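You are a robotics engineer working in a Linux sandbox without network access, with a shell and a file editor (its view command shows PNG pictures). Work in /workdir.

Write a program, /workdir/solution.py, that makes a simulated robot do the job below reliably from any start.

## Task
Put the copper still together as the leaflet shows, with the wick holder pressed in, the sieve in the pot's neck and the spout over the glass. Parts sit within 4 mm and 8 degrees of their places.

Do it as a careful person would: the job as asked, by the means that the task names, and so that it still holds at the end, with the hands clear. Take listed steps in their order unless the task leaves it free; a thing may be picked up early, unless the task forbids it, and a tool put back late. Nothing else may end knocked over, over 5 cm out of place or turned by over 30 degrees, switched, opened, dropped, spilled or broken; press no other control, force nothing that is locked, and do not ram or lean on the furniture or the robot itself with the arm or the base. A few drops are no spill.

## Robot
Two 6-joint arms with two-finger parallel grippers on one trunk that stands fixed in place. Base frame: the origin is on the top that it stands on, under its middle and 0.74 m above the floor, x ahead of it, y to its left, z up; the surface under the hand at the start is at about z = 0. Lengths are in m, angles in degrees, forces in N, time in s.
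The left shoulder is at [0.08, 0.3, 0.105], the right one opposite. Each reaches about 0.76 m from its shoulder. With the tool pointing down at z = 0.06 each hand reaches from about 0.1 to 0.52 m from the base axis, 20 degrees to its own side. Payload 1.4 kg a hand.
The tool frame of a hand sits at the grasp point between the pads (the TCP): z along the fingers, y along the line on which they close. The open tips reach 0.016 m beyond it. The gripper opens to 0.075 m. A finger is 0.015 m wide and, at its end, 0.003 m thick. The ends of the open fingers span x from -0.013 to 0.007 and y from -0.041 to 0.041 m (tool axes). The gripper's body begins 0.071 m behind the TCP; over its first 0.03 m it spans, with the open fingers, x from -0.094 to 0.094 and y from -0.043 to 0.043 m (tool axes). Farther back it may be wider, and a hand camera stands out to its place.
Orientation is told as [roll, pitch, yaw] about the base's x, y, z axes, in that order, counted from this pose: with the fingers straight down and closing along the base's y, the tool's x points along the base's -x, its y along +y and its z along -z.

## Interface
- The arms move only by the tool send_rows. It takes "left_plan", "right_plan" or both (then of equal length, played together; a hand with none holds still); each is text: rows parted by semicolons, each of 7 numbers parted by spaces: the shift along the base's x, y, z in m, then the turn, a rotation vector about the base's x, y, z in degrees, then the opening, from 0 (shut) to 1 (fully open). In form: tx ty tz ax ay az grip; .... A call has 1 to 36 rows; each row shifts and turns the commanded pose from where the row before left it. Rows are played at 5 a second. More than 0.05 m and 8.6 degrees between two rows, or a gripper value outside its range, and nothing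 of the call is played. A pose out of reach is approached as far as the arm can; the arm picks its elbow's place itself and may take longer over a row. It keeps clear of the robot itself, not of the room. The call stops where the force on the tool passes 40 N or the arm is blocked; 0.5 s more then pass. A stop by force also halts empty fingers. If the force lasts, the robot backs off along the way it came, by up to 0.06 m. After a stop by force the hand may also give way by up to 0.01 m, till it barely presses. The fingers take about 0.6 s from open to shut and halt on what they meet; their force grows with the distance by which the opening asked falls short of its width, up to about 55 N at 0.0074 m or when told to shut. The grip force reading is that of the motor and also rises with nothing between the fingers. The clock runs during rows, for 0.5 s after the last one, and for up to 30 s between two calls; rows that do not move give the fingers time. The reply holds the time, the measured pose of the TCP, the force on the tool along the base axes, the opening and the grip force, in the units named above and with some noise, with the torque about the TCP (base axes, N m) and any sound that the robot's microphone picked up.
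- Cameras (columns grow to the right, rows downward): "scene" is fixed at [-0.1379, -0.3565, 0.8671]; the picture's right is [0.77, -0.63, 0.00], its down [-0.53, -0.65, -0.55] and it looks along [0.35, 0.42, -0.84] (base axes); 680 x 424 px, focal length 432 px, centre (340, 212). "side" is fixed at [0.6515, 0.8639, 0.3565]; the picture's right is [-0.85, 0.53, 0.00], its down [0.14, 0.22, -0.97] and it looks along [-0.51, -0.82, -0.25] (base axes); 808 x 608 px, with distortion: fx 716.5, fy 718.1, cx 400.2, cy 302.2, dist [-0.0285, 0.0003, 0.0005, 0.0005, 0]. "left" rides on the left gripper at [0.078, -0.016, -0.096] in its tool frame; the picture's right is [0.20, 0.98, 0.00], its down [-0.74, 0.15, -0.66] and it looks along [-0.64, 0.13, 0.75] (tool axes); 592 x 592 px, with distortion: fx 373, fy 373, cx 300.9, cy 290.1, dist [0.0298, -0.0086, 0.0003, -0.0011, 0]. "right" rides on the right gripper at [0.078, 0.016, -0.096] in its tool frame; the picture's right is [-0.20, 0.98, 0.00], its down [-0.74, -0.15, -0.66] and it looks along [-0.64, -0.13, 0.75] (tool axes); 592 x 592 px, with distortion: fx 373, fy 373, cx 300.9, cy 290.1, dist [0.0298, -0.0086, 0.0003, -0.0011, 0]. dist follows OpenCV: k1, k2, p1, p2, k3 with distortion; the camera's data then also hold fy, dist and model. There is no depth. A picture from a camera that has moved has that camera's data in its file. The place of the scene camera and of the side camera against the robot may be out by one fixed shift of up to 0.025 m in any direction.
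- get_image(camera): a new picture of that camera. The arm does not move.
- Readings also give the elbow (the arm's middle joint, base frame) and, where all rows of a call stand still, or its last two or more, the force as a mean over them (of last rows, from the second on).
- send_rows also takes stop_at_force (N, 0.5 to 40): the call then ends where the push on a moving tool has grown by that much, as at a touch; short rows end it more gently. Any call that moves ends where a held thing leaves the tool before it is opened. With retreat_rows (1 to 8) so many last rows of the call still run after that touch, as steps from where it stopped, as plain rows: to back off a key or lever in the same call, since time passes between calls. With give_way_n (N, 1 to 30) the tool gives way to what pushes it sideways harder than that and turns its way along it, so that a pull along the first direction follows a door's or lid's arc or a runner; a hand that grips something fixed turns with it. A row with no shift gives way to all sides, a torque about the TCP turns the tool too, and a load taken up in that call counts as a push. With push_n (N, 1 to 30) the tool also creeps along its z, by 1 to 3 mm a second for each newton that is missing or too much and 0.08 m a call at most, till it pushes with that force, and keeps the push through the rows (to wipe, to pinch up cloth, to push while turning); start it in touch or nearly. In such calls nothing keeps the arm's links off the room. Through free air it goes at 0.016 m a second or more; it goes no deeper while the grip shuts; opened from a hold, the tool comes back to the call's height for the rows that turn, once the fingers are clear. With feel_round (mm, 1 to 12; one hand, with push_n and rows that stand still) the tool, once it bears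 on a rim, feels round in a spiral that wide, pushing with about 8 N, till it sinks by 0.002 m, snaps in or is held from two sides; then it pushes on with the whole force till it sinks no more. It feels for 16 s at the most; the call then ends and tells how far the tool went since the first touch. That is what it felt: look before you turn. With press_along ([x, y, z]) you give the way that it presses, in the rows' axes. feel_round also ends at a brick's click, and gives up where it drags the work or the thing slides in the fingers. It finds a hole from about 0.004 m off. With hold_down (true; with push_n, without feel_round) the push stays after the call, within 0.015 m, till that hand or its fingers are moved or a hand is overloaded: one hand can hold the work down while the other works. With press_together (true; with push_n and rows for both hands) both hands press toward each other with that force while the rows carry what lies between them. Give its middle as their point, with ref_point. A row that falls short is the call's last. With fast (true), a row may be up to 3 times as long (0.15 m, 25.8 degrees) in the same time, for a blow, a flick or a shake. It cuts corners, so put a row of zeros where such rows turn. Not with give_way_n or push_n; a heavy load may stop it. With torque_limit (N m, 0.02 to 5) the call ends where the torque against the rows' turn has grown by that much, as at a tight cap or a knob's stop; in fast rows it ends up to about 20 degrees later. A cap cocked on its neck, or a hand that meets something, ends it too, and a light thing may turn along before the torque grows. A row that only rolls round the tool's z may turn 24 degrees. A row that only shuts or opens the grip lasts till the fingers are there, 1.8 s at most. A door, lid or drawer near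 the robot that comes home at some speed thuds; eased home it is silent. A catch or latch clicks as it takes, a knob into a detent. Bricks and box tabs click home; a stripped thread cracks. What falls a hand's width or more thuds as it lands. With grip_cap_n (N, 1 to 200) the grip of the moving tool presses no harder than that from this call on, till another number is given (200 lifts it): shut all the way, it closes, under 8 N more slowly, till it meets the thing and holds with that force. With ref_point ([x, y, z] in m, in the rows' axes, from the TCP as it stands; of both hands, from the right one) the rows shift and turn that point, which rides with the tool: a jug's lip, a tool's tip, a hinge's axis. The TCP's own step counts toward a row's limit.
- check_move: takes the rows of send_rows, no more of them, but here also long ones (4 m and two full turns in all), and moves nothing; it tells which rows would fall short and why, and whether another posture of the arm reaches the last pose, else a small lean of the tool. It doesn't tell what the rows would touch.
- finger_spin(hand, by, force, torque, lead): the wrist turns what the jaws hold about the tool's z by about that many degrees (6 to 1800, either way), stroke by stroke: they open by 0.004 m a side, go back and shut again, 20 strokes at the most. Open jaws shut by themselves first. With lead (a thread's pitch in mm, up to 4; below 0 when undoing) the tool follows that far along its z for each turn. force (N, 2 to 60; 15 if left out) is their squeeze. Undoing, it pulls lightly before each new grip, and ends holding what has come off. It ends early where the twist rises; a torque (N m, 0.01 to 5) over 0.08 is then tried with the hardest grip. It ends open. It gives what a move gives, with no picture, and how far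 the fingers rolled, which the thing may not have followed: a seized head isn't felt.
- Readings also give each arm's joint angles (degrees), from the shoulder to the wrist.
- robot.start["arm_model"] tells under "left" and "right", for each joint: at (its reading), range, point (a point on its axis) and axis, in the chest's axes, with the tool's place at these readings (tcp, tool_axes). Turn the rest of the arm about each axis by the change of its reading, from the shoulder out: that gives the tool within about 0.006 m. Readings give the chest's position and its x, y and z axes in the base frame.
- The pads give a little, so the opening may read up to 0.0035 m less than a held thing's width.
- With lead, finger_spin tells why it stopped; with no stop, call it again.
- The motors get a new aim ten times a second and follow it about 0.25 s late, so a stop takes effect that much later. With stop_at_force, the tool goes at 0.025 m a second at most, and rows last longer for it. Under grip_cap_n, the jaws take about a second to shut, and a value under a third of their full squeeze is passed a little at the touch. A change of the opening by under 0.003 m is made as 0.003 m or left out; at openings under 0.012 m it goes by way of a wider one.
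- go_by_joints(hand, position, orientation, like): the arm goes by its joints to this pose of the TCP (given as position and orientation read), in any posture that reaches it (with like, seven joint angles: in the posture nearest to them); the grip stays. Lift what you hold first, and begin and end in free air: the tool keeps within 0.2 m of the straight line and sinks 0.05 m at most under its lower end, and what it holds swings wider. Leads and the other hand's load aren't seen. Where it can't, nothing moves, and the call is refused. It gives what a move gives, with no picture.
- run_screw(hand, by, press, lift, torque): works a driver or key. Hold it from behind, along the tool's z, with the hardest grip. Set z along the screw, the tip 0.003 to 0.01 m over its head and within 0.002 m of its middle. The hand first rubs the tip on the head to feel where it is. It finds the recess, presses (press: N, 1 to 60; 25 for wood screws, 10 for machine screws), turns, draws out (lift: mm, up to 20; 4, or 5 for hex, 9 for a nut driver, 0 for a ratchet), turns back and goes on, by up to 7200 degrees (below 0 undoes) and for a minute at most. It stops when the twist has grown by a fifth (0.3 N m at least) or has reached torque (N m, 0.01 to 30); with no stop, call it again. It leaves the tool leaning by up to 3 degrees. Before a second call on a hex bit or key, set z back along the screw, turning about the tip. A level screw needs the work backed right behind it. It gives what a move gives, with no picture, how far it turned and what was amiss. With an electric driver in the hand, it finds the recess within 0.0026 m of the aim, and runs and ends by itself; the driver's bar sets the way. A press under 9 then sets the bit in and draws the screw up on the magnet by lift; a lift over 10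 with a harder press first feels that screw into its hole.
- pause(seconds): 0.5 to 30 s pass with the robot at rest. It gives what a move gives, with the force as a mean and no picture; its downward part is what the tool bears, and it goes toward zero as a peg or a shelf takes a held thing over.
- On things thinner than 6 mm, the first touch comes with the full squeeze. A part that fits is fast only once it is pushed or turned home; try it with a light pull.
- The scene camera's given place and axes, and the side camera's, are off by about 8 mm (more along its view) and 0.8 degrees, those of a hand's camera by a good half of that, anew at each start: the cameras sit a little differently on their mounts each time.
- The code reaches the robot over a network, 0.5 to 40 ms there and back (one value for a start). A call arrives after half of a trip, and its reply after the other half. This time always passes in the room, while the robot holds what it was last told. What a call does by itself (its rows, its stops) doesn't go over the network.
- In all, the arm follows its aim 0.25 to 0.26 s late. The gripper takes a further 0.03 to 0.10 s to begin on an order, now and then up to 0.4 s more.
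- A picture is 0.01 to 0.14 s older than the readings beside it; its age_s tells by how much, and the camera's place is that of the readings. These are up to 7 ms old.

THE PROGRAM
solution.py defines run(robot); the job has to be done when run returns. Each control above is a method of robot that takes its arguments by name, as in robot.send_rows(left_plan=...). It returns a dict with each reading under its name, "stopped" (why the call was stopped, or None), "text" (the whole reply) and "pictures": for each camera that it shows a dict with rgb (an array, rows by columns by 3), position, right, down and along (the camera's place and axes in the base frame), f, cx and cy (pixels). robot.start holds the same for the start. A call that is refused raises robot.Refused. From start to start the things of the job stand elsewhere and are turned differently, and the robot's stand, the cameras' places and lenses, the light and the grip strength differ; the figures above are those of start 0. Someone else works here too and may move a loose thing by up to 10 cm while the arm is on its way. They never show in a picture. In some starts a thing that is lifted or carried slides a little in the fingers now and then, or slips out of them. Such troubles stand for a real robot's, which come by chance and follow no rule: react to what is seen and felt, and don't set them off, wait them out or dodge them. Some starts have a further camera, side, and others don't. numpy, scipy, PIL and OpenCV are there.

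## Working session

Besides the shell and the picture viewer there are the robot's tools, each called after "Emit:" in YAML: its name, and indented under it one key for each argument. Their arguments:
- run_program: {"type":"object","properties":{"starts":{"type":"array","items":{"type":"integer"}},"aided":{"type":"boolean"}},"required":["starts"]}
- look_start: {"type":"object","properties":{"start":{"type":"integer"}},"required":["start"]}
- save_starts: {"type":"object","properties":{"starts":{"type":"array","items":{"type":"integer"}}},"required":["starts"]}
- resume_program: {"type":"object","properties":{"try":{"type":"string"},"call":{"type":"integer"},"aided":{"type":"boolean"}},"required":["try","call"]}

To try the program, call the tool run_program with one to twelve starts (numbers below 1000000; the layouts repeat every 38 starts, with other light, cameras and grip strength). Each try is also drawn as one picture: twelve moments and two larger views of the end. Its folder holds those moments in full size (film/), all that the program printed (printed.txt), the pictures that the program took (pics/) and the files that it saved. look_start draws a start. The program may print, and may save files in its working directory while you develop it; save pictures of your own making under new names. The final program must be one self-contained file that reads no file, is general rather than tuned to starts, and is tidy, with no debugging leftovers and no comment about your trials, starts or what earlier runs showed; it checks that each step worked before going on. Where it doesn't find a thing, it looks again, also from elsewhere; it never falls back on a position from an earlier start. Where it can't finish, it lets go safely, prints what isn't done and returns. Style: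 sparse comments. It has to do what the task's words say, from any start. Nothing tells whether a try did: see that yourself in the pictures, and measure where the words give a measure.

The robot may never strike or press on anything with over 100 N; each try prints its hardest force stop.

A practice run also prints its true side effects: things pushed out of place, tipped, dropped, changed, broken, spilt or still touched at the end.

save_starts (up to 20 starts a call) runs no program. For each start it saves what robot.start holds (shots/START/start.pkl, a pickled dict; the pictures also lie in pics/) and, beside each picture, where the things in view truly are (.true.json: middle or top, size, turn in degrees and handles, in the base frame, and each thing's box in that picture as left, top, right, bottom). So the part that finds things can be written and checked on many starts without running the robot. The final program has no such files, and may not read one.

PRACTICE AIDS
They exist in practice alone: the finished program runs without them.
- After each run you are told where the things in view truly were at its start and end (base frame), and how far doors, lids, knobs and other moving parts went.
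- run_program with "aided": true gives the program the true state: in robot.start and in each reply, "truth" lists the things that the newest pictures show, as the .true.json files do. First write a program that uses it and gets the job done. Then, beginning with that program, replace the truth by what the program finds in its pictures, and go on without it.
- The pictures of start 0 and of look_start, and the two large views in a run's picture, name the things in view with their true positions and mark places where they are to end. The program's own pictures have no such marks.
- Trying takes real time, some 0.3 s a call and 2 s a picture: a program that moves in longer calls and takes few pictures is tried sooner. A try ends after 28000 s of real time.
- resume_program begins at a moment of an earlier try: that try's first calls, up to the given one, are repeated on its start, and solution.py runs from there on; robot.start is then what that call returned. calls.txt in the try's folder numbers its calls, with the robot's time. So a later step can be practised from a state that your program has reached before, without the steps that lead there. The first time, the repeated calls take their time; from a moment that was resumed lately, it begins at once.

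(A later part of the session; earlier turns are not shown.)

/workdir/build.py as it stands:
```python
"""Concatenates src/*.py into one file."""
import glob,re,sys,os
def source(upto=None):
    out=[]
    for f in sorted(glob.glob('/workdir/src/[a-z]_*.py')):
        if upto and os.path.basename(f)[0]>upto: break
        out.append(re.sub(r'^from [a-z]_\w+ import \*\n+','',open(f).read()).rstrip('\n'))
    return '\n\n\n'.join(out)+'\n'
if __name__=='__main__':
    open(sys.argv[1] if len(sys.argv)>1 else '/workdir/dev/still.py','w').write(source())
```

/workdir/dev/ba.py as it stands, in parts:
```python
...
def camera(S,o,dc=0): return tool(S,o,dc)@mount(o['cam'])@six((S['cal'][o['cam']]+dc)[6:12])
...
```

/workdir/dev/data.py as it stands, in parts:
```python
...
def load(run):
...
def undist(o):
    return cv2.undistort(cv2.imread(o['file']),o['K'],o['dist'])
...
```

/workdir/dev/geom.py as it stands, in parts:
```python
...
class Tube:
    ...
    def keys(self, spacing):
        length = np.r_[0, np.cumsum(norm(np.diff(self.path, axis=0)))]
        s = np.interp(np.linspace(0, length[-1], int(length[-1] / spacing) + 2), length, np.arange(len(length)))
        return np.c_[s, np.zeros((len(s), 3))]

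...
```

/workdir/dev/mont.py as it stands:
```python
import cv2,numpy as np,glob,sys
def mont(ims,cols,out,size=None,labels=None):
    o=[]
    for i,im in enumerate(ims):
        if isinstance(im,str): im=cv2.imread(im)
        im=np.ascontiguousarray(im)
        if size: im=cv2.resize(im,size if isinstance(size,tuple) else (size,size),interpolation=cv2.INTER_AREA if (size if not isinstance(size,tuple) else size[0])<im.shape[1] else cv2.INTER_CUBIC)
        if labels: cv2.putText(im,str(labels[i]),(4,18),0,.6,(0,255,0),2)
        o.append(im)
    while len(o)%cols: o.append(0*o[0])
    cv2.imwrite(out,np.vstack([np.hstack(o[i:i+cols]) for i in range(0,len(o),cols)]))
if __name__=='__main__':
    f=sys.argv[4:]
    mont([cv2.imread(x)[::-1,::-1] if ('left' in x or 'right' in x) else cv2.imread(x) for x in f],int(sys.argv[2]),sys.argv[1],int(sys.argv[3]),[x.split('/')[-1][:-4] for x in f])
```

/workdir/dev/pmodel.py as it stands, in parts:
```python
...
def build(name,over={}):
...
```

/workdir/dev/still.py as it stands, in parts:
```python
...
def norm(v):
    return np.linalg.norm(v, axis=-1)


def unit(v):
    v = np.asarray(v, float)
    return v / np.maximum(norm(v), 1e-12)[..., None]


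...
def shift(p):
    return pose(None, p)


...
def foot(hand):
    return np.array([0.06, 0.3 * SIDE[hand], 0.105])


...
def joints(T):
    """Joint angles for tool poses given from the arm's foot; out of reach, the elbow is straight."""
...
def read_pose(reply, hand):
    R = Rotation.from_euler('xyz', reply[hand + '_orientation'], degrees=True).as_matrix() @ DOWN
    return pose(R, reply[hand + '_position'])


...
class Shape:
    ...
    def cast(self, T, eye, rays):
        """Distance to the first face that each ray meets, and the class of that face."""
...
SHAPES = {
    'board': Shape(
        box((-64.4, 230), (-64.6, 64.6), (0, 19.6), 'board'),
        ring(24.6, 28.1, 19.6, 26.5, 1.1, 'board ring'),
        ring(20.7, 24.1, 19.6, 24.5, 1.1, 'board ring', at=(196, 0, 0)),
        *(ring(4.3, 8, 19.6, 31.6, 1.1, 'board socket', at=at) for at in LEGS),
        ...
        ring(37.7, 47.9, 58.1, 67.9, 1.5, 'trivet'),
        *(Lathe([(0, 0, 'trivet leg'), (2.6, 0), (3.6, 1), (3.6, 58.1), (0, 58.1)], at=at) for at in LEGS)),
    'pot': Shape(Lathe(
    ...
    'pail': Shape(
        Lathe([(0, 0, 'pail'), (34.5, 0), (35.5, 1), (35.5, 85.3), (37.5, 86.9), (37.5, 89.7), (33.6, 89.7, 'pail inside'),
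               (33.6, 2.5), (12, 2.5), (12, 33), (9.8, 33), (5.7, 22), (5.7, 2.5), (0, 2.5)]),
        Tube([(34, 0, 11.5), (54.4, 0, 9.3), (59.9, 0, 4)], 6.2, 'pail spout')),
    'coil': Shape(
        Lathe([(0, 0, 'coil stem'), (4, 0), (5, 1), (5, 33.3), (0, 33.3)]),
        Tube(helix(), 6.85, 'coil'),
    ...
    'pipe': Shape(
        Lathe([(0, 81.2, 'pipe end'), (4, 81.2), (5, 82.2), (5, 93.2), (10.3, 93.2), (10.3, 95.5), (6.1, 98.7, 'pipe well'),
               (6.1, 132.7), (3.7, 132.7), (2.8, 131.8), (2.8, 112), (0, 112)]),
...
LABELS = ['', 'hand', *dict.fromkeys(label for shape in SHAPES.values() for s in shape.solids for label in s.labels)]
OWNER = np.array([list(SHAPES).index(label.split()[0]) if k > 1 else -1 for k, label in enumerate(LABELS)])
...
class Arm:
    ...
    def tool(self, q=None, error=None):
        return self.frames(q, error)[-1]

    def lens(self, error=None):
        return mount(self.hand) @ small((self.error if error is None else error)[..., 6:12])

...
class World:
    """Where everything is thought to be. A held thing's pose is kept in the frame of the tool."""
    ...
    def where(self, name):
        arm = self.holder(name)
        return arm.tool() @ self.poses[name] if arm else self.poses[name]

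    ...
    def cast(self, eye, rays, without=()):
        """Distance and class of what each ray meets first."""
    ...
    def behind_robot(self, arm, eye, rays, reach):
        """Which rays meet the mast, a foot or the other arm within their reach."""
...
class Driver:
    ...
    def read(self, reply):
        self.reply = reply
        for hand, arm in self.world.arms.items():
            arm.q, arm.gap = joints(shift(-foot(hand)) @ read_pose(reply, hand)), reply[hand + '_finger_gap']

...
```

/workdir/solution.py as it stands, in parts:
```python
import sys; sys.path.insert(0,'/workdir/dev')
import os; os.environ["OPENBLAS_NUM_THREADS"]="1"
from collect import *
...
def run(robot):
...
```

Emit:
run_program:
  starts: [64,65,66,67,68,69,70,71,72,73,74,75]
  aided: true

```text
start 64: the program ran to its end; ended at 167 s after 95 calls; force stops 0; side effects: none; picture: runs/013_start64/film.png
truly, at the start (base frame, m): spirit burner middle [0.439, 0.206, 0.015], turned 23.0 degrees; iron trivet middle [0.143, 0.045, 0.034], turned -96.0 degrees; copper pot middle [0.474, 0.314, 0.045], turned -167.0 degrees; herb sieve middle [0.29, 0.225, 0.019], turned -131.0 degrees; copper column middle [0.501, 0.098, 0.029], turned -5.0 degrees; copper onion dome middle [0.291, 0.349, 0.037], turned -16.0 degrees; small glass middle [0.531, -0.305, 0.02], turned 140.0 degrees; copper cooling pail middle [0.459, -0.035, 0.045], turned 88.0 degrees; copper coil middle [0.174, -0.014, 0.024], turned 147.0 degrees; swan neck pipe middle [0.47, -0.285, 0.077], turned -90.0 degrees; round thermometer middle [0.23, -0.279, 0.01], turned -61.0 degrees; wick holder middle [0.425, -0.183, 0.011], turned -170.0 degrees; leaflet middle [0.649, 0.0, 0.133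], turned -90.0 degrees
truly, at the end (base frame, m): spirit burner middle [0.439, 0.206, 0.015], turned 23.0 degrees; iron trivet middle [0.143, 0.045, 0.034], turned -96.0 degrees; copper pot middle [0.474, 0.314, 0.045], turned -167.0 degrees; herb sieve middle [0.29, 0.225, 0.019], turned -131.0 degrees; copper column middle [0.501, 0.098, 0.029], turned -5.0 degrees; copper onion dome middle [0.291, 0.349, 0.037], turned -16.0 degrees; small glass middle [0.531, -0.305, 0.02], turned 140.0 degrees; copper cooling pail middle [0.459, -0.035, 0.045], turned 88.0 degrees; copper coil middle [0.174, -0.014, 0.024], turned 147.0 degrees; swan neck pipe middle [0.47, -0.285, 0.077], turned -90.0 degrees; round thermometer middle [0.23, -0.279, 0.01], turned -61.0 degrees; wick holder middle [0.425, -0.183, 0.011], turned -170.0 degrees; leaflet middle [0.649, 0.0, 0.133], turned -90.0 degrees
39 pictures 169 s 00:31:47

start 65: the program ran to its end; ended at 193 s after 94 calls; force stops 0; side effects: none; picture: runs/013_start65/film.png
truly, at the start (base frame, m): spirit burner middle [0.144, 0.077, 0.015], turned 101.0 degrees; iron trivet middle [0.199, 0.381, 0.034], turned 132.0 degrees; copper pot middle [0.44, 0.421, 0.045], turned 104.0 degrees; herb sieve middle [0.49, 0.117, 0.019], turned 66.0 degrees; copper column middle [0.204, 0.518, 0.029], turned 117.0 degrees; copper onion dome middle [0.297, 0.25, 0.037], turned 169.0 degrees; small glass middle [0.189, -0.01, 0.02], turned -66.0 degrees; copper cooling pail middle [0.346, -0.244, 0.045], turned -115.0 degrees; copper coil middle [0.478, -0.008, 0.024], turned -156.0 degrees; swan neck pipe middle [0.47, -0.235, 0.077], turned -90.0 degrees; round thermometer middle [0.148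, -0.141, 0.016], turned -116.0 degrees; wick holder middle [0.361, -0.36, 0.011], turned -15.0 degrees; leaflet middle [0.649, 0.05, 0.133], turned -90.0 degrees
truly, at the end (base frame, m): spirit burner middle [0.144, 0.077, 0.015], turned 101.0 degrees; iron trivet middle [0.199, 0.381, 0.034], turned 132.0 degrees; copper pot middle [0.44, 0.421, 0.045], turned 104.0 degrees; herb sieve middle [0.49, 0.117, 0.019], turned 66.0 degrees; copper column middle [0.143, 0.511, 0.029], turned 117.0 degrees; copper onion dome middle [0.297, 0.25, 0.037], turned 169.0 degrees; small glass middle [0.189, -0.01, 0.02], turned -66.0 degrees; copper cooling pail middle [0.346, -0.244, 0.045], turned -115.0 degrees; copper coil middle [0.478, -0.008, 0.024], turned -156.0 degrees; swan neck pipe middle [0.47, -0.234, 0.077], turned -90.0 degrees; round thermometer middle [0.148, -0.141, 0.016], turned -116.0 degrees; wick holder middle [0.361, -0.36, 0.011], turned -15.0 degrees; leaflet middle [0.649, 0.05, 0.133], turned -90.0 degrees
no free way for the left arm
41 pictures 193 s 00:32:29

start 66: the program ran to its end; ended at 176 s after 95 calls; force stops 0; side effects: none; picture: runs/013_start66/film.png
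truly, at the start (base frame, m): spirit burner middle [0.494, 0.139, 0.015], turned 70.0 degrees; iron trivet middle [0.289, 0.287, 0.034], turned 75.0 degrees; copper pot middle [0.576, 0.264, 0.045], turned -83.0 degrees; herb sieve middle [0.102, 0.065, 0.019], turned -41.0 degrees; copper column middle [0.254, 0.41, 0.029], turned -70.0 degrees; copper onion dome middle [0.39, 0.151, 0.037], turned 47.0 degrees; small glass middle [0.34, -0.475, 0.02], turned -5.0 degrees; copper cooling pail middle [0.341, -0.3, 0.045], turned -81.0 degrees; copper coil middle [0.181, -0.491, 0.024], turned 158.0 degrees; swan neck pipe middle [0.47, -0.335, 0.077], turned -90.0 degrees; round thermometer middle [0.478, -0.137, 0.016], turned 89.0 degrees; wick holder middle [0.432, -0.275, 0.011], turned -94.0 degrees; leaflet middle [0.649, -0.05, 0.133], turned -90.0 degrees
truly, at the end (base frame, m): spirit burner middle [0.494, 0.139, 0.015], turned 70.0 degrees; iron trivet middle [0.212, 0.251, 0.034], turned 76.0 degrees; copper pot middle [0.576, 0.264, 0.045], turned -83.0 degrees; herb sieve middle [0.102, 0.065, 0.019], turned -41.0 degrees; copper column middle [0.254, 0.41, 0.029], turned -70.0 degrees; copper onion dome middle [0.39, 0.151, 0.037], turned 47.0 degrees; small glass middle [0.34, -0.475, 0.02], turned -5.0 degrees; copper cooling pail middle [0.341, -0.3, 0.045], turned -81.0 degrees; copper coil middle [0.181, -0.491, 0.024], turned 158.0 degrees; swan neck pipe middle [0.47, -0.335, 0.077], turned -90.0 degrees; round thermometer middle [0.478, -0.137, 0.016], turned 89.0 degrees; wick holder middle [0.432, -0.275, 0.011], turned -94.0 degrees; leaflet middle [0.649, -0.05, 0.133], turned -90.0 degrees
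41 pictures 178 s 00:31:35

start 67: the program ran to its end; ended at 182 s after 95 calls; force stops 0; side effects: none; picture: runs/013_start67/film.png
truly, at the start (base frame, m): spirit burner middle [0.412, 0.306, 0.015], turned 7.0 degrees; iron trivet middle [0.169, 0.174, 0.034], turned -115.0 degrees; copper pot middle [0.482, 0.19, 0.045], turned -172.0 degrees; herb sieve middle [0.169, -0.003, 0.019], turned -139.0 degrees; copper column middle [0.442, -0.221, 0.029], turned 165.0 degrees; copper onion dome middle [0.351, 0.113, 0.037], turned 13.0 degrees; small glass middle [0.216, -0.475, 0.02], turned 159.0 degrees; copper cooling pail middle [0.336, -0.432, 0.045], turned 109.0 degrees; copper coil middle [0.208, -0.305, 0.024], turned -96.0 degrees; swan neck pipe middle [0.47, -0.435, 0.077], turned -90.0 degrees; round thermometer middle [0.482, -0.308, 0.016], turned -93.0 degrees; wick holder middle [0.391, -0.326, 0.011], turned 30.0 degrees; leaflet middle [0.631, -0.17, 0.133], turned -91.0 degrees
truly, at the end (base frame, m): spirit burner middle [0.412, 0.306, 0.015], turned 7.0 degrees; iron trivet middle [0.169, 0.174, 0.034], turned -115.0 degrees; copper pot middle [0.482, 0.19, 0.045], turned -172.0 degrees; herb sieve middle [0.169, -0.003, 0.019], turned -139.0 degrees; copper column middle [0.442, -0.221, 0.029], turned 165.0 degrees; copper onion dome middle [0.351, 0.113, 0.037], turned 13.0 degrees; small glass middle [0.216, -0.475, 0.02], turned 159.0 degrees; copper cooling pail middle [0.336, -0.432, 0.045], turned 109.0 degrees; copper coil middle [0.208, -0.305, 0.024], turned -96.0 degrees; swan neck pipe middle [0.47, -0.435, 0.077], turned -90.0 degrees; round thermometer middle [0.482, -0.308, 0.016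], turned -93.0 degrees; wick holder middle [0.391, -0.326, 0.011], turned 30.0 degrees; leaflet middle [0.631, -0.17, 0.133], turned -91.0 degrees
42 pictures 187 s 00:31:46

start 68: the program ran to its end; ended at 172 s after 95 calls; force stops 0; side effects: none; picture: runs/013_start68/film.png
truly, at the start (base frame, m): spirit burner middle [0.248, 0.225, 0.015], turned 41.0 degrees; iron trivet middle [0.206, 0.066, 0.034], turned 163.0 degrees; copper pot middle [0.559, 0.399, 0.045], turned -1.0 degrees; herb sieve middle [0.335, 0.338, 0.019], turned -1.0 degrees; copper column middle [0.471, 0.006, 0.029], turned 12.0 degrees; copper onion dome middle [0.509, 0.526, 0.037], turned -107.0 degrees; small glass middle [0.092, -0.155, 0.02], turned 89.0 degrees; copper cooling pail middle [0.385, -0.192, 0.045], turned 116.0 degrees; copper coil middle [0.197, -0.119, 0.024], turned 31.0 degrees; swan neck pipe middle [0.47, -0.235, 0.077], turned -90.0 degrees; round thermometer middle [0.235, -0.031, 0.016], turned -67.0 degrees; wick holder middle [0.438, 0.11, 0.011], turned -167.0 degrees; leaflet middle [0.648, 0.025, 0.133], turned -90.0 degrees
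truly, at the end (base frame, m): spirit burner middle [0.248, 0.225, 0.015], turned 41.0 degrees; iron trivet middle [0.206, 0.066, 0.034], turned 163.0 degrees; copper pot middle [0.559, 0.399, 0.045], turned -1.0 degrees; herb sieve middle [0.335, 0.338, 0.019], turned -1.0 degrees; copper column middle [0.492, -0.09, 0.029], turned 12.0 degrees; copper onion dome middle [0.509, 0.526, 0.037], turned -107.0 degrees; small glass middle [0.092, -0.155, 0.02], turned 89.0 degrees; copper cooling pail middle [0.385, -0.192, 0.045], turned 116.0 degrees; copper coil middle [0.197, -0.119, 0.024], turned 31.0 degrees; swan neck pipe middle [0.47, -0.235, 0.077], turned -90.0 degrees; round thermometer middle [0.235, -0.031, 0.016], turned -67.0 degrees; wick holder middle [0.438, 0.11, 0.011], turned -167.0 degrees; leaflet middle [0.648, 0.025, 0.133], turned -90.0 degrees
40 pictures 178 s 00:31:52

start 69: the program ran to its end; ended at 174 s after 96 calls; force stops 0; side effects: none; picture: runs/013_start69/film.png
truly, at the start (base frame, m): spirit burner middle [0.187, 0.042, 0.015], turned -100.0 degrees; iron trivet middle [0.191, 0.264, 0.034], turned 19.0 degrees; copper pot middle [0.517, 0.29, 0.045], turned 102.0 degrees; herb sieve middle [0.415, 0.167, 0.019], turned 57.0 degrees; copper column middle [0.403, 0.324, 0.029], turned -102.0 degrees; copper onion dome middle [0.39, 0.473, 0.037], turned 52.0 degrees; small glass middle [0.467, -0.117, 0.02], turned 55.0 degrees; copper cooling pail middle [0.352, -0.389, 0.045], turned -49.0 degrees; copper coil middle [0.141, -0.463, 0.024], turned 160.0 degrees; swan neck pipe middle [0.47, -0.335, 0.077], turned -90.0 degrees; round thermometer middle [0.411, -0.198, 0.016], turned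 107.0 degrees; wick holder middle [0.315, -0.486, 0.011], turned 88.0 degrees; leaflet middle [0.624, -0.123, 0.133], turned -93.0 degrees
truly, at the end (base frame, m): spirit burner middle [0.187, 0.042, 0.015], turned -100.0 degrees; iron trivet middle [0.191, 0.264, 0.034], turned 19.0 degrees; copper pot middle [0.517, 0.29, 0.045], turned 102.0 degrees; herb sieve middle [0.415, 0.167, 0.019], turned 57.0 degrees; copper column middle [0.403, 0.324, 0.029], turned -102.0 degrees; copper onion dome middle [0.39, 0.473, 0.037], turned 52.0 degrees; small glass middle [0.467, -0.117, 0.02], turned 55.0 degrees; copper cooling pail middle [0.352, -0.389, 0.045], turned -49.0 degrees; copper coil middle [0.141, -0.463, 0.024], turned 160.0 degrees; swan neck pipe middle [0.47, -0.335, 0.077], turned -90.0 degrees; round thermometer middle [0.411, -0.198, 0.016], turned 107.0 degrees; wick holder middle [0.315, -0.486, 0.011], turned 88.0 degrees; leaflet middle [0.624, -0.123, 0.133], turned -93.0 degrees
42 pictures 178 s 00:31:36

start 70: the program ran to its end; ended at 172 s after 92 calls; force stops 0; side effects: none; picture: runs/013_start70/film.png
truly, at the start (base frame, m): spirit burner middle [0.262, 0.168, 0.015], turned 89.0 degrees; iron trivet middle [0.201, 0.036, 0.034], turned 109.0 degrees; copper pot middle [0.575, 0.305, 0.045], turned -6.0 degrees; herb sieve middle [0.432, 0.294, 0.019], turned 130.0 degrees; copper column middle [0.45, 0.031, 0.029], turned 169.0 degrees; copper onion dome middle [0.435, 0.15, 0.037], turned 22.0 degrees; small glass middle [0.308, -0.545, 0.02], turned 154.0 degrees; copper cooling pail middle [0.487, -0.138, 0.045], turned 94.0 degrees; copper coil middle [0.16, -0.154, 0.024], turned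 -63.0 degrees; swan neck pipe middle [0.47, -0.335, 0.077], turned -90.0 degrees; round thermometer middle [0.337, -0.288, 0.016], turned -49.0 degrees; wick holder middle [0.29, -0.229, 0.011], turned -169.0 degrees; leaflet middle [0.649, -0.05, 0.133], turned -90.0 degrees
truly, at the end (base frame, m): spirit burner middle [0.262, 0.168, 0.015], turned 89.0 degrees; iron trivet middle [0.201, 0.036, 0.034], turned 109.0 degrees; copper pot middle [0.575, 0.305, 0.045], turned -6.0 degrees; herb sieve middle [0.432, 0.294, 0.019], turned 130.0 degrees; copper column middle [0.45, 0.031, 0.029], turned 169.0 degrees; copper onion dome middle [0.435, 0.15, 0.037], turned 22.0 degrees; small glass middle [0.308, -0.545, 0.02], turned 154.0 degrees; copper cooling pail middle [0.487, -0.138, 0.045], turned 94.0 degrees; copper coil middle [0.16, -0.154, 0.024], turned -63.0 degrees; swan neck pipe middle [0.47, -0.335, 0.077], turned -90.0 degrees; round thermometer middle [0.337, -0.288, 0.016], turned -49.0 degrees; wick holder middle [0.29, -0.229, 0.011], turned -169.0 degrees; leaflet middle [0.649, -0.05, 0.133], turned -90.0 degrees
41 pictures 176 s 00:32:10

start 71: the program ran to its end; ended at 161 s after 92 calls; force stops 0; side effects: none; picture: runs/013_start71/film.png
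truly, at the start (base frame, m): spirit burner middle [0.164, 0.249, 0.015], turned -106.0 degrees; iron trivet middle [0.382, 0.184, 0.034], turned -123.0 degrees; copper pot middle [0.463, 0.382, 0.045], turned -111.0 degrees; herb sieve middle [0.508, -0.049, 0.019], turned 8.0 degrees; copper column middle [0.458, -0.111, 0.029], turned 88.0 degrees; copper onion dome middle [0.184, 0.125, 0.037], turned -29.0 degrees; small glass middle [0.482, 0.019, 0.02], turned 121.0 degrees; copper cooling pail middle [0.376, -0.324, 0.045], turned 78.0 degrees; copper coil middle [0.104, -0.17, 0.024], turned 60.0 degrees; swan neck pipe middle [0.47, -0.335, 0.077], turned -90.0 degrees; round thermometer middle [0.531, -0.323, 0.016], turned 33.0 degrees; wick holder middle [0.225, -0.512, 0.011], turned 39.0 degrees; leaflet middle [0.649, -0.05, 0.133], turned -90.0 degrees
truly, at the end (base frame, m): spirit burner middle [0.164, 0.249, 0.015], turned -106.0 degrees; iron trivet middle [0.382, 0.184, 0.034], turned -123.0 degrees; copper pot middle [0.463, 0.382, 0.045], turned -111.0 degrees; herb sieve middle [0.508, -0.049, 0.019], turned 8.0 degrees; copper column middle [0.458, -0.111, 0.029], turned 88.0 degrees; copper onion dome middle [0.184, 0.125, 0.037], turned -29.0 degrees; small glass middle [0.45, 0.09, 0.02], turned 122.0 degrees; copper cooling pail middle [0.376, -0.324, 0.045], turned 78.0 degrees; copper coil middle [0.104, -0.17, 0.024], turned 60.0 degrees; swan neck pipe middle [0.47, -0.335, 0.077], turned -90.0 degrees; round thermometer middle [0.531, -0.323, 0.016], turned 33.0 degrees; wick holder middle [0.225, -0.512, 0.011], turned 39.0 degrees; leaflet middle [0.649, -0.05, 0.133], turned -90.0 degrees
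40 pictures 168 s 00:31:44

start 72: the program ran to its end; ended at 169 s after 89 calls; force stops 0; side effects: none; picture: runs/013_start72/film.png
truly, at the start (base frame, m): spirit burner middle [0.217, 0.044, 0.015], turned 64.0 degrees; iron trivet middle [0.151, 0.16, 0.034], turned -20.0 degrees; copper pot middle [0.377, 0.315, 0.045], turned 99.0 degrees; herb sieve middle [0.195, -0.231, 0.019], turned -36.0 degrees; copper column middle [0.444, 0.031, 0.029], turned 113.0 degrees; copper onion dome middle [0.359, 0.067, 0.037], turned 173.0 degrees; small glass middle [0.451, -0.183, 0.02], turned -54.0 degrees; copper cooling pail middle [0.578, -0.448, 0.045], turned -129.0 degrees; copper coil middle [0.439, -0.56, 0.024], turned -2.0 degrees; swan neck pipe middle [0.47, -0.435, 0.077], turned -90.0 degrees; round thermometer middle [0.074, -0.457, 0.016], turned -100.0 degrees; wick holder middle [0.441, -0.249, 0.011], turned -92.0 degrees; leaflet middle [0.622, -0.067, 0.133], turned -91.0 degrees
truly, at the end (base frame, m): spirit burner middle [0.217, 0.044, 0.015], turned 64.0 degrees; iron trivet middle [0.151, 0.16, 0.034], turned -20.0 degrees; copper pot middle [0.377, 0.315, 0.045], turned 99.0 degrees; herb sieve middle [0.195, -0.231, 0.019], turned -36.0 degrees; copper column middle [0.468, 0.125, 0.029], turned 113.0 degrees; copper onion dome middle [0.359, 0.067, 0.037], turned 173.0 degrees; small glass middle [0.451, -0.183, 0.02], turned -54.0 degrees; copper cooling pail middle [0.578, -0.448, 0.045], turned -129.0 degrees; copper coil middle [0.439, -0.56, 0.024], turned -2.0 degrees; swan neck pipe middle [0.47, -0.435, 0.077], turned -90.0 degrees; round thermometer middle [0.074, -0.457, 0.016],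 turned -100.0 degrees; wick holder middle [0.441, -0.249, 0.011], turned -92.0 degrees; leaflet middle [0.622, -0.067, 0.133], turned -91.0 degrees
41 pictures 172 s 00:32:08

start 73: the program ran to its end; ended at 169 s after 95 calls; force stops 0; side effects: none; picture: runs/013_start73/film.png
truly, at the start (base frame, m): spirit burner middle [0.177, 0.02, 0.015], turned 35.0 degrees; iron trivet middle [0.145, 0.143, 0.034], turned 151.0 degrees; copper pot middle [0.453, 0.057, 0.045], turned 118.0 degrees; herb sieve middle [0.22, -0.204, 0.019], turned -118.0 degrees; copper column middle [0.306, -0.016, 0.029], turned -144.0 degrees; copper onion dome middle [0.133, -0.116, 0.037], turned -66.0 degrees; small glass middle [0.46, -0.251, 0.02], turned -121.0 degrees; copper cooling pail middle [0.349, -0.559, 0.045], turned -58.0 degrees; copper coil middle [0.219, -0.488, 0.024], turned -176.0 degrees; swan neck pipe middle [0.47, -0.535, 0.077], turned -90.0 degrees; round thermometer middle [0.367, -0.446, 0.016], turned 27.0 degrees; wick holder middle [0.503, -0.335, 0.011], turned -176.0 degrees; leaflet middle [0.649, -0.25, 0.133], turned -90.0 degrees
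truly, at the end (base frame, m): spirit burner middle [0.177, 0.02, 0.015], turned 35.0 degrees; iron trivet middle [0.091, 0.088, 0.034], turned 154.0 degrees; copper pot middle [0.453, 0.057, 0.045], turned 118.0 degrees; herb sieve middle [0.22, -0.204, 0.019], turned -118.0 degrees; copper column middle [0.306, -0.016, 0.029], turned -144.0 degrees; copper onion dome middle [0.133, -0.116, 0.037], turned -66.0 degrees; small glass middle [0.46, -0.251, 0.02], turned -121.0 degrees; copper cooling pail middle [0.348, -0.558, 0.045], turned -58.0 degrees; copper coil middle [0.219, -0.488, 0.024], turned -176.0 degrees; swan neck pipe middle [0.47, -0.535, 0.077], turned -90.0 degrees; round thermometer middle [0.367, -0.446, 0.016], turned 27.0 degrees; wick holder middle [0.503, -0.335, 0.011], turned -176.0 degrees; leaflet middle [0.649, -0.25, 0.133], turned -90.0 degrees
41 pictures 172 s 00:32:04

start 74: the program ran to its end; ended at 181 s after 93 calls; force stops 0; side effects: none; picture: runs/013_start74/film.png
truly, at the start (base frame, m): spirit burner middle [0.401, 0.105, 0.015], turned 5.0 degrees; iron trivet middle [0.194, 0.314, 0.034], turned -166.0 degrees; copper pot middle [0.405, 0.393, 0.045], turned -162.0 degrees; herb sieve middle [0.057, 0.149, 0.019], turned 177.0 degrees; copper column middle [0.399, -0.068, 0.029], turned 174.0 degrees; copper onion dome middle [0.143, 0.451, 0.037], turned -50.0 degrees; small glass middle [0.104, 0.018, 0.02], turned 121.0 degrees; copper cooling pail middle [0.151, -0.115, 0.045], turned -94.0 degrees; copper coil middle [0.315, -0.322, 0.024], turned 106.0 degrees; swan neck pipe middle [0.42, -0.285, 0.077], turned -90.0 degrees; round thermometer middle [0.27, -0.385, 0.016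], turned 37.0 degrees; wick holder middle [0.516, -0.25, 0.011], turned -22.0 degrees; leaflet middle [0.565, 0.021, 0.133], turned -93.0 degrees
truly, at the end (base frame, m): spirit burner middle [0.401, 0.105, 0.015], turned 5.0 degrees; iron trivet middle [0.194, 0.314, 0.034], turned -166.0 degrees; copper pot middle [0.37, 0.331, 0.045], turned -162.0 degrees; herb sieve middle [0.057, 0.149, 0.019], turned 177.0 degrees; copper column middle [0.399, -0.068, 0.029], turned 174.0 degrees; copper onion dome middle [0.143, 0.451, 0.037], turned -50.0 degrees; small glass middle [0.104, 0.018, 0.02], turned 121.0 degrees; copper cooling pail middle [0.151, -0.115, 0.045], turned -94.0 degrees; copper coil middle [0.315, -0.322, 0.024], turned 106.0 degrees; swan neck pipe middle [0.42, -0.284, 0.077], turned -90.0 degrees; round thermometer middle [0.27, -0.385, 0.016], turned 37.0 degrees; wick holder middle [0.516, -0.25, 0.011], turned -22.0 degrees; leaflet middle [0.565, 0.021, 0.133], turned -93.0 degrees
40 pictures 182 s 00:31:41

start 75: the program ran to its end; ended at 166 s after 94 calls; force stops 0; side effects: none; picture: runs/013_start75/film.png
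truly, at the start (base frame, m): spirit burner middle [0.466, 0.035, 0.015], turned -49.0 degrees; iron trivet middle [0.145, 0.154, 0.034], turned -11.0 degrees; copper pot middle [0.432, 0.221, 0.045], turned -109.0 degrees; herb sieve middle [0.482, -0.171, 0.019], turned -82.0 degrees; copper column middle [0.15, -0.013, 0.029], turned -121.0 degrees; copper onion dome middle [0.264, 0.317, 0.037], turned -75.0 degrees; small glass middle [0.329, -0.257, 0.02], turned -167.0 degrees; copper cooling pail middle [0.373, -0.453, 0.045], turned -30.0 degrees; copper coil middle [0.226, -0.343, 0.026], turned -172.0 degrees; swan neck pipe middle [0.47, -0.335, 0.077], turned -90.0 degrees; round thermometer middle [0.213, -0.465, 0.016], turned -53.0 degrees; wick holder middle [0.423, -0.262, 0.011], turned 107.0 degrees; leaflet middle [0.649, -0.05, 0.133], turned -90.0 degrees
truly, at the end (base frame, m): spirit burner middle [0.466, 0.035, 0.015], turned -49.0 degrees; iron trivet middle [0.145, 0.154, 0.034], turned -11.0 degrees; copper pot middle [0.432, 0.221, 0.045], turned -109.0 degrees; herb sieve middle [0.482, -0.171, 0.019], turned -82.0 degrees; copper column middle [0.15, -0.013, 0.029], turned -121.0 degrees; copper onion dome middle [0.264, 0.317, 0.037], turned -75.0 degrees; small glass middle [0.329, -0.257, 0.02], turned -167.0 degrees; copper cooling pail middle [0.373, -0.453, 0.045], turned -30.0 degrees; copper coil middle [0.226, -0.343, 0.026], turned -172.0 degrees; swan neck pipe middle [0.47, -0.335, 0.077], turned -90.0 degrees; round thermometer middle [0.213, -0.465, 0.016], turned -53.0 degrees; wick holder middle [0.423, -0.262, 0.011], turned 107.0 degrees; leaflet middle [0.649, -0.05, 0.133], turned -90.0 degrees
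41 pictures 171 s 00:31:47
```

```bash
cd /workdir
cat > src/f_net.py <<'E'
from e_motion import *


# ---------------------------------------------------------------- telling the parts in a picture

def fold(x):
    h, w, c = x.shape
    return x.reshape(h // 2, 2, w // 2, 2, c).swapaxes(1, 2).reshape(h // 2, w // 2, 4 * c)


def unfold(x):
    h, w, c = x.shape
    return x.reshape(h, w, 2, 2, c // 4).swapaxes(1, 2).reshape(2 * h, 2 * w, c // 4)


def double(x):
    return x.repeat(2, 0).repeat(2, 1)


def relu(x):
    return np.maximum(x, 0)


def convolve(x, weights):
    """A 1 x 1 or 3 x 3 convolution; the last row of the weights is the bias."""
    h, w, c = x.shape
    if len(weights) == c + 1:
        return (x.reshape(-1, c) @ weights[:-1] + weights[-1]).reshape(h, w, -1)
    flat, size = np.pad(x, ((1, 2), (1, 1), (0, 0))).reshape(-1, c), h * (w + 2)
    flat = np.concatenate([flat[k:len(flat) - 2 + k] for k in range(3)], 1)
    y = sum(flat[k * (w + 2):][:size] @ weights[3 * c * k:3 * c * (k + 1)] for k in range(3))
    return y.reshape(h, w + 2, -1)[:, :w] + weights[-1]


def segment(rgb, layers):
    """A small U-Net: the chance of each label, at half the picture's size."""
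    layers = iter(layers)

    def conv(x):
        return convolve(x, next(layers))

    h, w = rgb.shape[:2]
    x = np.pad(rgb, ((0, -h % 32), (0, -w % 32), (0, 0)), 'edge').astype(np.float32) / 64 - 2
    skips = [relu(conv(fold(x)))]
    for blocks in (1, 2, 1, 1):
        x = relu(conv(fold(skips[-1])))
        for _ in range(blocks):
            x = x + relu(conv(x))
        skips.append(x)
    for skip in skips[3:0:-1]:
        x = relu(double(conv(x)) + skip)
        x = x + relu(conv(x))
    x = conv(relu(unfold(conv(x)) + conv(skips[0])))[:h // 2, :w // 2]
    x = np.exp(x - x.max(-1, keepdims=True))
    return x / x.sum(-1, keepdims=True)
E
cat > dev/train.py <<'E'
import os,sys; os.environ.setdefault('OPENBLAS_NUM_THREADS','1')
import numpy as np,cv2,pickle,time,glob
from scipy.linalg.blas import sgemm
cv2.setNumThreads(1)
from still import LABELS,OWNER,SHAPES
NC=len(LABELS); F=np.float32
WID=[16,32,40,48,48]; HEAD=24
def shapes():
    S=[(9*12,WID[0])]
    for l,b in zip(range(1,5),(1,2,1,1)):
        S+=[(4*WID[l-1],WID[l])]+[(9*WID[l],WID[l])]*b
    for l in (3,2,1): S+=[(WID[l+1],WID[l]),(9*WID[l],WID[l])]
    return S+[(WID[1],4*HEAD),(9*WID[0],HEAD),(HEAD,NC)]
def init(rng):
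    W=[]
    for i,(a,b) in enumerate(shapes()):
        w=np.zeros((a+1,b),F); w[:-1]=rng.normal(0,1,(a,b))*np.sqrt((0.6 if a%9==0 and i else 1.3)/a); W.append(w)
    W[-1][:-1]*=.3; W[-1][-1,2:]=-3
    return W
def acc(c,a,b): sgemm(1.,b.T,a.T,1.,c.T,overwrite_c=True)
class V:
    def __init__(s,x): s.x=x; s.g=None
    def add(s,g): s.g=g if s.g is None else s.g+g
class Tape:
    def __init__(s,W): s.W=W; s.G=[None]*len(W); s.i=0; s.t=[]
    def conv(s,v,relu=False,need=True):
        i=s.i; s.i+=1; W=s.W[i]; n,h,w,c=v.x.shape; co=W.shape[1]
        if len(W)==c+1:
            X=v.x.reshape(-1,c); y=X@W[:-1]; y+=W[-1]
            if relu: np.maximum(y,0,out=y)
            o=V(y.reshape(n,h,w,co))
            def back():
                g=o.g.reshape(-1,co)
                if relu: g=g*(y>0)
                s.G[i]=np.r_[X.T@g,np.ones((1,len(g)),F)@g]; v.add((g@W[:-1].T).reshape(v.x.shape))
        else:
            R=w+1; M=n*(h+1)*R; P=np.zeros((M+2*R+2,c),F); P[R+1:R+1+M].reshape(n,h+1,R,c)[:,:h,:w]=v.x
            offs=[a*R+b for a in range(3) for b in range(3)]; Y=np.empty((M,co),F); Y[:]=W[-1]; B=2048
            for m in range(0,M,B):
                e=min(M,m+B)
                for k,f in enumerate(offs): acc(Y[m:e],P[m+f:e+f],W[k*c:(k+1)*c])
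            y=Y.reshape(n,h+1,R,co)[:,:h,:w]; y=np.maximum(y,0) if relu else y.copy(); o=V(y)
            def back():
                Q=np.zeros((M+2*R+2,co),F); g=Q[R+1:R+1+M]; g.reshape(n,h+1,R,co)[:,:h,:w]=o.g*(y>0) if relu else o.g
                G=np.zeros_like(W); G[-1]=np.ones(M,F)@g; D=np.zeros((M,c),F) if need else None
                WT=[np.ascontiguousarray(W[k*c:(k+1)*c].T) for k in range(9)]
                for m in range(0,M,B):
                    e=min(M,m+B)
                    for k,f in enumerate(offs):
                        sgemm(1.,g[m:e].T,P[m+f:e+f].T,1.,G[k*c:(k+1)*c].T,trans_b=True,overwrite_c=True)
                        if need: acc(D[m:e],Q[m+2*R+2-f:e+2*R+2-f],WT[k])
                s.G[i]=G
                if need: v.add(D.reshape(n,h+1,R,c)[:,:h,:w])
        s.t.append(back); return o
    def op(s,v,f,b):
        o=V(f(v.x)); s.t.append(lambda:v.add(b(o.g))); return o
    def plus(s,a,b,relu=False):
        y=a.x+b.x
        if relu: np.maximum(y,0,out=y)
        o=V(y)
        def back():
            g=o.g*(y>0) if relu else o.g; a.add(g); b.add(g)
        s.t.append(back); return o
def fold(x): n,h,w,c=x.shape; return x.reshape(n,h//2,2,w//2,2*c).swapaxes(2,3).reshape(n,h//2,w//2,4*c)
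def unfold(x): n,h,w,c=x.shape; return x.reshape(n,h,w,2,c//2).swapaxes(2,3).reshape(n,2*h,2*w,c//4)
def halve(g): g=g[:,::2]+g[:,1::2]; return g[:,:,::2]+g[:,:,1::2]
def net(t,x):
    sk=[t.conv(V(fold(x)),True,False)]
    for b in (1,2,1,1):
        v=t.conv(t.op(sk[-1],fold,unfold),True)
        for _ in range(b): v=t.plus(v,t.conv(v,True))
        sk.append(v)
    for s in sk[3:0:-1]:
        v=t.plus(t.op(t.conv(v),lambda x:x.repeat(2,1).repeat(2,2),halve),s,True); v=t.plus(v,t.conv(v,True))
    a=t.op(t.conv(v),unfold,fold)
    return t.plus(a,t.conv(sk[0]),True)
CW=np.r_[.5,.5,[{'leaflet':.4,'board':.6,'strip':.7,'rack':.8,'pot':1,'pail':1,'pail inside':1}.get(l,3 if l.split()[0] in('wick','thermometer','sieve') or l in('pail spout','pipe end','pipe well','coil stem','trivet leg') else 1.5) for l in LABELS[2:]],np.zeros(256-NC)].astype(F)
def grads(W,x,lab,rng):
    t=Tape(W); v=net(t,x); n,h,w,c=v.x.shape
    L=fold(lab[...,None]).reshape(-1,4); edge=np.stack([cv2.morphologyEx(l[::2,::2],cv2.MORPH_GRADIENT,np.ones((3,3),'u1'))>0 for l in lab]).ravel()
    cw=CW[L]; wt=cw.max(1)*(cw.min(1)>0)*(1+2*edge); keep=np.where(edge,1,np.where(L[:,0]>1,.4,.15)).astype(F)
    i=np.flatnonzero((rng.random(len(L),F)<keep)&(wt>0)); wt=(wt[i]/keep[i]/len(L)).astype(F); L=L[i]
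    X=v.x.reshape(-1,c)[i]; z=W[-1][:-1].T@X.T+W[-1][-1][:,None]; z-=z.max(0); p=np.exp(np.maximum(z,-30)); s=p.sum(0); p/=s; a=np.arange(len(i))
    loss=float(wt@(np.log(s)-z[L.T,a].mean(0)))
    for k in range(4): p[L[:,k],a]-=.25
    p*=wt; t.G[-1]=np.r_[X.T@p.T,p.sum(1)[None]]; g=np.zeros((n*h*w,c),F); g[i]=p.T@W[-1][:-1].T; v.g=g.reshape(v.x.shape)
    for b in t.t[::-1]: b()
    return loss,t.G
def ortho(g):
    X=g/(np.linalg.norm(g)+1e-12); T=X.shape[0]>X.shape[1]; X=X.T if T else X
    for _ in range(5): A=X@X.T; X=3.4445*X+(-4.775*A+2.0315*A@A)@X
    return X.T if T else X
def pack(bgr,lab,**more):
    spots={}
    for k in np.unique(lab):
        if 1<k<255:
            y,x=np.nonzero(lab==k)
            if len(y)>12: j=np.random.randint(0,len(y),6); spots.setdefault(int(OWNER[k]),[]).append(np.c_[x[j],y[j]])
    return dict(jpg=cv2.imencode('.jpg',bgr,[cv2.IMWRITE_JPEG_QUALITY,94,cv2.IMWRITE_JPEG_SAMPLING_FACTOR,cv2.IMWRITE_JPEG_SAMPLING_FACTOR_444])[1],png=cv2.imencode('.png',lab)[1],
                spots={k:np.concatenate(v).astype('i2') for k,v in spots.items()},area={k:int((OWNER[np.minimum(lab,NC-1)]==k)[lab<255].sum()) for k in spots},**more)
def unpack(d): return cv2.imdecode(d['jpg'],1)[:,:,::-1].copy(),cv2.imdecode(d['png'],0)
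class Feed:
    def __init__(s,D,rng,size=192):
        s.D,s.rng,s.size=D,rng,size; s.by={}
        for i,d in enumerate(D):
            for k in d['spots']: s.by.setdefault(k,[]).append((i,min(d['area'][k],4000)**.5*d.get('w',1)))
        s.by={k:(np.array([a for a,b in v]),np.cumsum([b for a,b in v])) for k,v in s.by.items()}
        s.keys=[k for k in s.by for _ in range({0:3,1:1,2:1,3:1}.get(k,2))]; s.noise=rng.normal(0,1,(size*3,size*3,3)).astype(F); s.cut=[]; s.pool=[]
    def warp(s,im,lab,c,jit):
        r=s.rng; n=s.size; a=r.uniform(-180,180) if r.random()<.3 else r.normal(0,20); sc=np.exp(r.normal(.03,.2))
        A=cv2.getRotationMatrix2D((0,0),a,sc)[:,:2]@(np.diag([r.choice([-1,1]),1])+r.normal(0,.03,(2,2))); M=np.c_[A,n/2+r.uniform(-jit,jit,2)*n-A@c]
        return cv2.warpAffine(im,M,(n,n),flags=cv2.INTER_LINEAR,borderMode=cv2.BORDER_REPLICATE if r.random()<.5 else cv2.BORDER_CONSTANT),cv2.warpAffine(lab,M,(n,n),flags=cv2.INTER_NEAREST,borderValue=255)
    def refill(s):
        r=s.rng; k=s.keys[r.integers(len(s.keys))]; ids,cum=s.by[k]; d=s.D[ids[np.searchsorted(cum,r.random()*cum[-1])]]; im,lab=unpack(d)
        x,l=s.warp(im,lab,d['spots'][k][r.integers(len(d['spots'][k]))],.3); s.pool.append((x,l))
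        if k>3 and d['area'][k]>400:
            m=(OWNER[np.minimum(l,NC-1)]==k)&(l<255)
            if m.sum()>300 and list(SHAPES)[k]!='glass': s.cut=s.cut[-40:]+[(x.copy(),l.copy(),m)]
        if r.random()<.45: s.pool.append(s.warp(im,lab,r.uniform(70,520,2),0))
        else:
            k=list(d['spots'])[r.integers(len(d['spots']))]; s.pool.append(s.warp(im,lab,d['spots'][k][r.integers(len(d['spots'][k]))],.35))
    def one(s):
        r=s.rng; n=s.size
        while len(s.pool)<24: s.refill()
        x,l=s.pool.pop(r.integers(len(s.pool))); x=x.astype(F)
        if s.cut and r.random()<.25:
            y,ly,m=s.cut[r.integers(len(s.cut))]; m=m&(l!=1)&(l!=255); a=cv2.blur(m.astype(F),(2,2) if 0 else (3,3))[...,None]; a=np.clip(a*1.5-.25,0,1); x+=a*(y-x); l=np.where(m,ly,l)
        if r.random()<.35: x=cv2.GaussianBlur(x,(0,0),r.uniform(.4,1.2))
        elif r.random()<.2: x=x+(x-cv2.GaussianBlur(x,(0,0),1))*r.uniform(0,1)
        sat=np.exp(r.normal(0,.1)); A=(np.eye(3)*sat+(1-sat)/3)*np.exp(r.normal(0,.04,(3,1))+r.normal(0,.16))*np.exp(c:=r.normal(0,.08))
        x=cv2.transform(x,np.c_[A,np.full(3,100*(1-np.exp(c)))]); i,j=r.integers(0,2*n,2); x+=s.noise[i:i+n,j:j+n]*F(abs(r.normal(0,2.5)))
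        return np.clip(x,0,255)*F(1/64)-2,l
    def batch(s,n):
        b=[s.one() for _ in range(n)]; return np.stack([a for a,_ in b]),np.stack([a for _,a in b])
if __name__=='__main__':
    out,minutes,lr=sys.argv[1],float(sys.argv[2]),float(sys.argv[3]); start=sys.argv[4]
    D=[d for g in sys.argv[5:] for f in sorted(glob.glob(g)) for d in pickle.load(open(f,'rb'))]
    rng=np.random.default_rng(); W=init(rng) if start=='-' else pickle.load(open(start,'rb')); print(len(D),'pictures',sum(w.size for w in W),'weights',flush=True)
    feed=Feed(D,rng); M=[0*w for w in W]; S=[0*w for w in W]; t0=time.process_time(); it=0; run=[]; E=[w.copy() for w in W]
    while (u:=(time.process_time()-t0)/60/minutes)<1:
        it+=1; G=None
        for _ in range(4):
            loss,g=grads(W,*feed.batch(3),rng); run.append(loss); G=g if G is None else [a+b for a,b in zip(G,g)]
        gn=np.sqrt(sum((g*g).sum() for g in G)); ref=gn if it==1 else .98*ref+.02*min(gn,2*ref); G=[g*F(min(1,1.5*ref/gn)) for g in G]
        a=F(lr*min(1,it/60)*min(1,(1-u)/.7+.01))
        for i,(w,g,m,s) in enumerate(zip(W,G,M,S)):
            m*=.93; m+=.07*g; s*=.99; s+=.01*g*g; ad=m/(np.sqrt(s/(1-.99**it))+1e-12)
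            if i<len(W)-1: w[:-1]*=1-a*.03; w[:-1]-=a*ortho(.93*m[:-1]+.07*g[:-1])*F(max(1,w.shape[1]/w.shape[0])**.5); w[-1]-=.3*a*ad[-1]
            else: w-=.4*a*ad
            E[i]+=.02*(w-E[i])
        if it%500==0: print(it,'%.2f'%u,'%.4f'%np.mean(run),flush=True); run=[]; pickle.dump(E,open(out,'wb'))
    pickle.dump(E,open(out,'wb')); print('done',it)
E
python3 build.py; mkdir -p data; cd dev; cat > ../tmp/lab0.py <<'E'
import sys; sys.path.insert(0,'/workdir/dev')
import pickle,numpy as np,cv2,data,ba,still as S,train,time
SS=pickle.load(open('../tmp/SS.pkl','rb')); out=[]
y,x=np.mgrid[:592,:592]
for sc in SS:
    w=S.World(); w.poses={k.replace('thermo','thermometer'):T for k,T in sc['T'].items()}
    for o in sc['V']:
        if o['cam'] not in S.SIDE: continue
        a=w.arms[o['cam']]; c=sc['cal'][o['cam']]; a.error=np.r_[c,o['d']]
        for h,b in w.arms.items(): b.q=S.joints(S.shift(-S.foot(h))@S.read_pose(o['reply'],h)); b.gap=o['reply'][h+'_finger_gap']
        C=a.tool()@a.lens(); K=o['K']; rays=S.unit(np.c_[(x.ravel()-K[0,2])/K[0,0],(y.ravel()-K[1,2])/K[1,1],np.ones(x.size)])@C[:3,:3].T
        t,k=w.cast(C[:3,3],rays); k=k.astype('u1')
        i=np.flatnonzero(k>1); k[i[w.behind_robot(a,C[:3,3],rays[i],t[i])]]=255
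        k=k.reshape(592,592); own=S.OWNER[np.minimum(k,41)]
        for n in(['coil'] if sc is SS[0] else ['coil','glass']):
            m=cv2.dilate(((own==list(S.SHAPES).index(n))&(k<255)).astype('u1'),np.ones((9,9),'u1'))>0
            if n=='glass': k[m]=255
        out.append(train.pack(data.undist(o),k))
    print(abs(C-ba.camera(sc,o)).max())
pickle.dump(out,open('../data/boot.pkl','wb'))
col=np.random.default_rng(1).integers(40,255,(256,3)).astype('u1'); col[0]=0; col[255]=255
ims=[]
for d in out[::21]:
    im,l=train.unpack(d); ims.append(np.where((l>0)[...,None],im[:,:,::-1]//2+col[l]//2,im[:,:,::-1])[::-1,::-1])
import mont; mont.mont(ims[:8],4,'../tmp/a.jpg',400)
E
time python3 ../tmp/lab0.py; timeout 100 python3 train.py ../data/w0.pkl 0.3 0.01 - ../data/boot.pkl
```

```text
8.355806250681663e-05
4.8000673387171844e-05
166 pictures 163466 weights
done 87
real	0m40.572s
user	1m15.508s
sys	0m3.229s
```

```bash
cd /workdir/dev && (nohup python3 train.py ../data/w1.pkl 14 0.01 - ../data/boot.pkl > ../tmp/train1.log 2>&1 &) ; OPENBLAS_NUM_THREADS=1 python3 - <<'E'
from train import *
import still
W=pickle.load(open('../data/w0.pkl','rb')); D=pickle.load(open('../data/boot.pkl','rb'))
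f=Feed(D,np.random.default_rng(0)); x,l=f.batch(3)
L,G=grads(W,x,l,np.random.default_rng(1)); out=[]
for i in range(len(W)):
    d=G[i]/np.linalg.norm(G[i])*3e-3
    a=[grads([w+s*d if j==i else w for j,w in enumerate(W)],x,l,np.random.default_rng(1))[0] for s in(1,-1)]
    out.append(round(float((a[0]-a[1])/2/(G[i]*d).sum()),2))
print(L,out)
im,_=unpack(D[5]); t=time.time(); p=still.segment(im,W); print(time.time()-t,p.shape,p.dtype)
v=net(Tape(W),np.pad(im,((0,16),(0,16),(0,0)),'edge')[None].astype(F)/64-2).x[0,:296,:296]@W[-1][:-1]+W[-1][-1]; print((v.argmax(-1)==p.argmax(-1)).mean())
E
```

```text
3.002908229827881 [1.0, 1.0, 1.0, 1.0, 0.99, 1.0, 0.99, 0.99, 1.0, 1.0, 1.0, 1.0, 1.0, 0.99, 1.0, 0.99, 1.0, 1.0, 1.0]
0.06962943077087402 (296, 296, 42) float32
1.0
```

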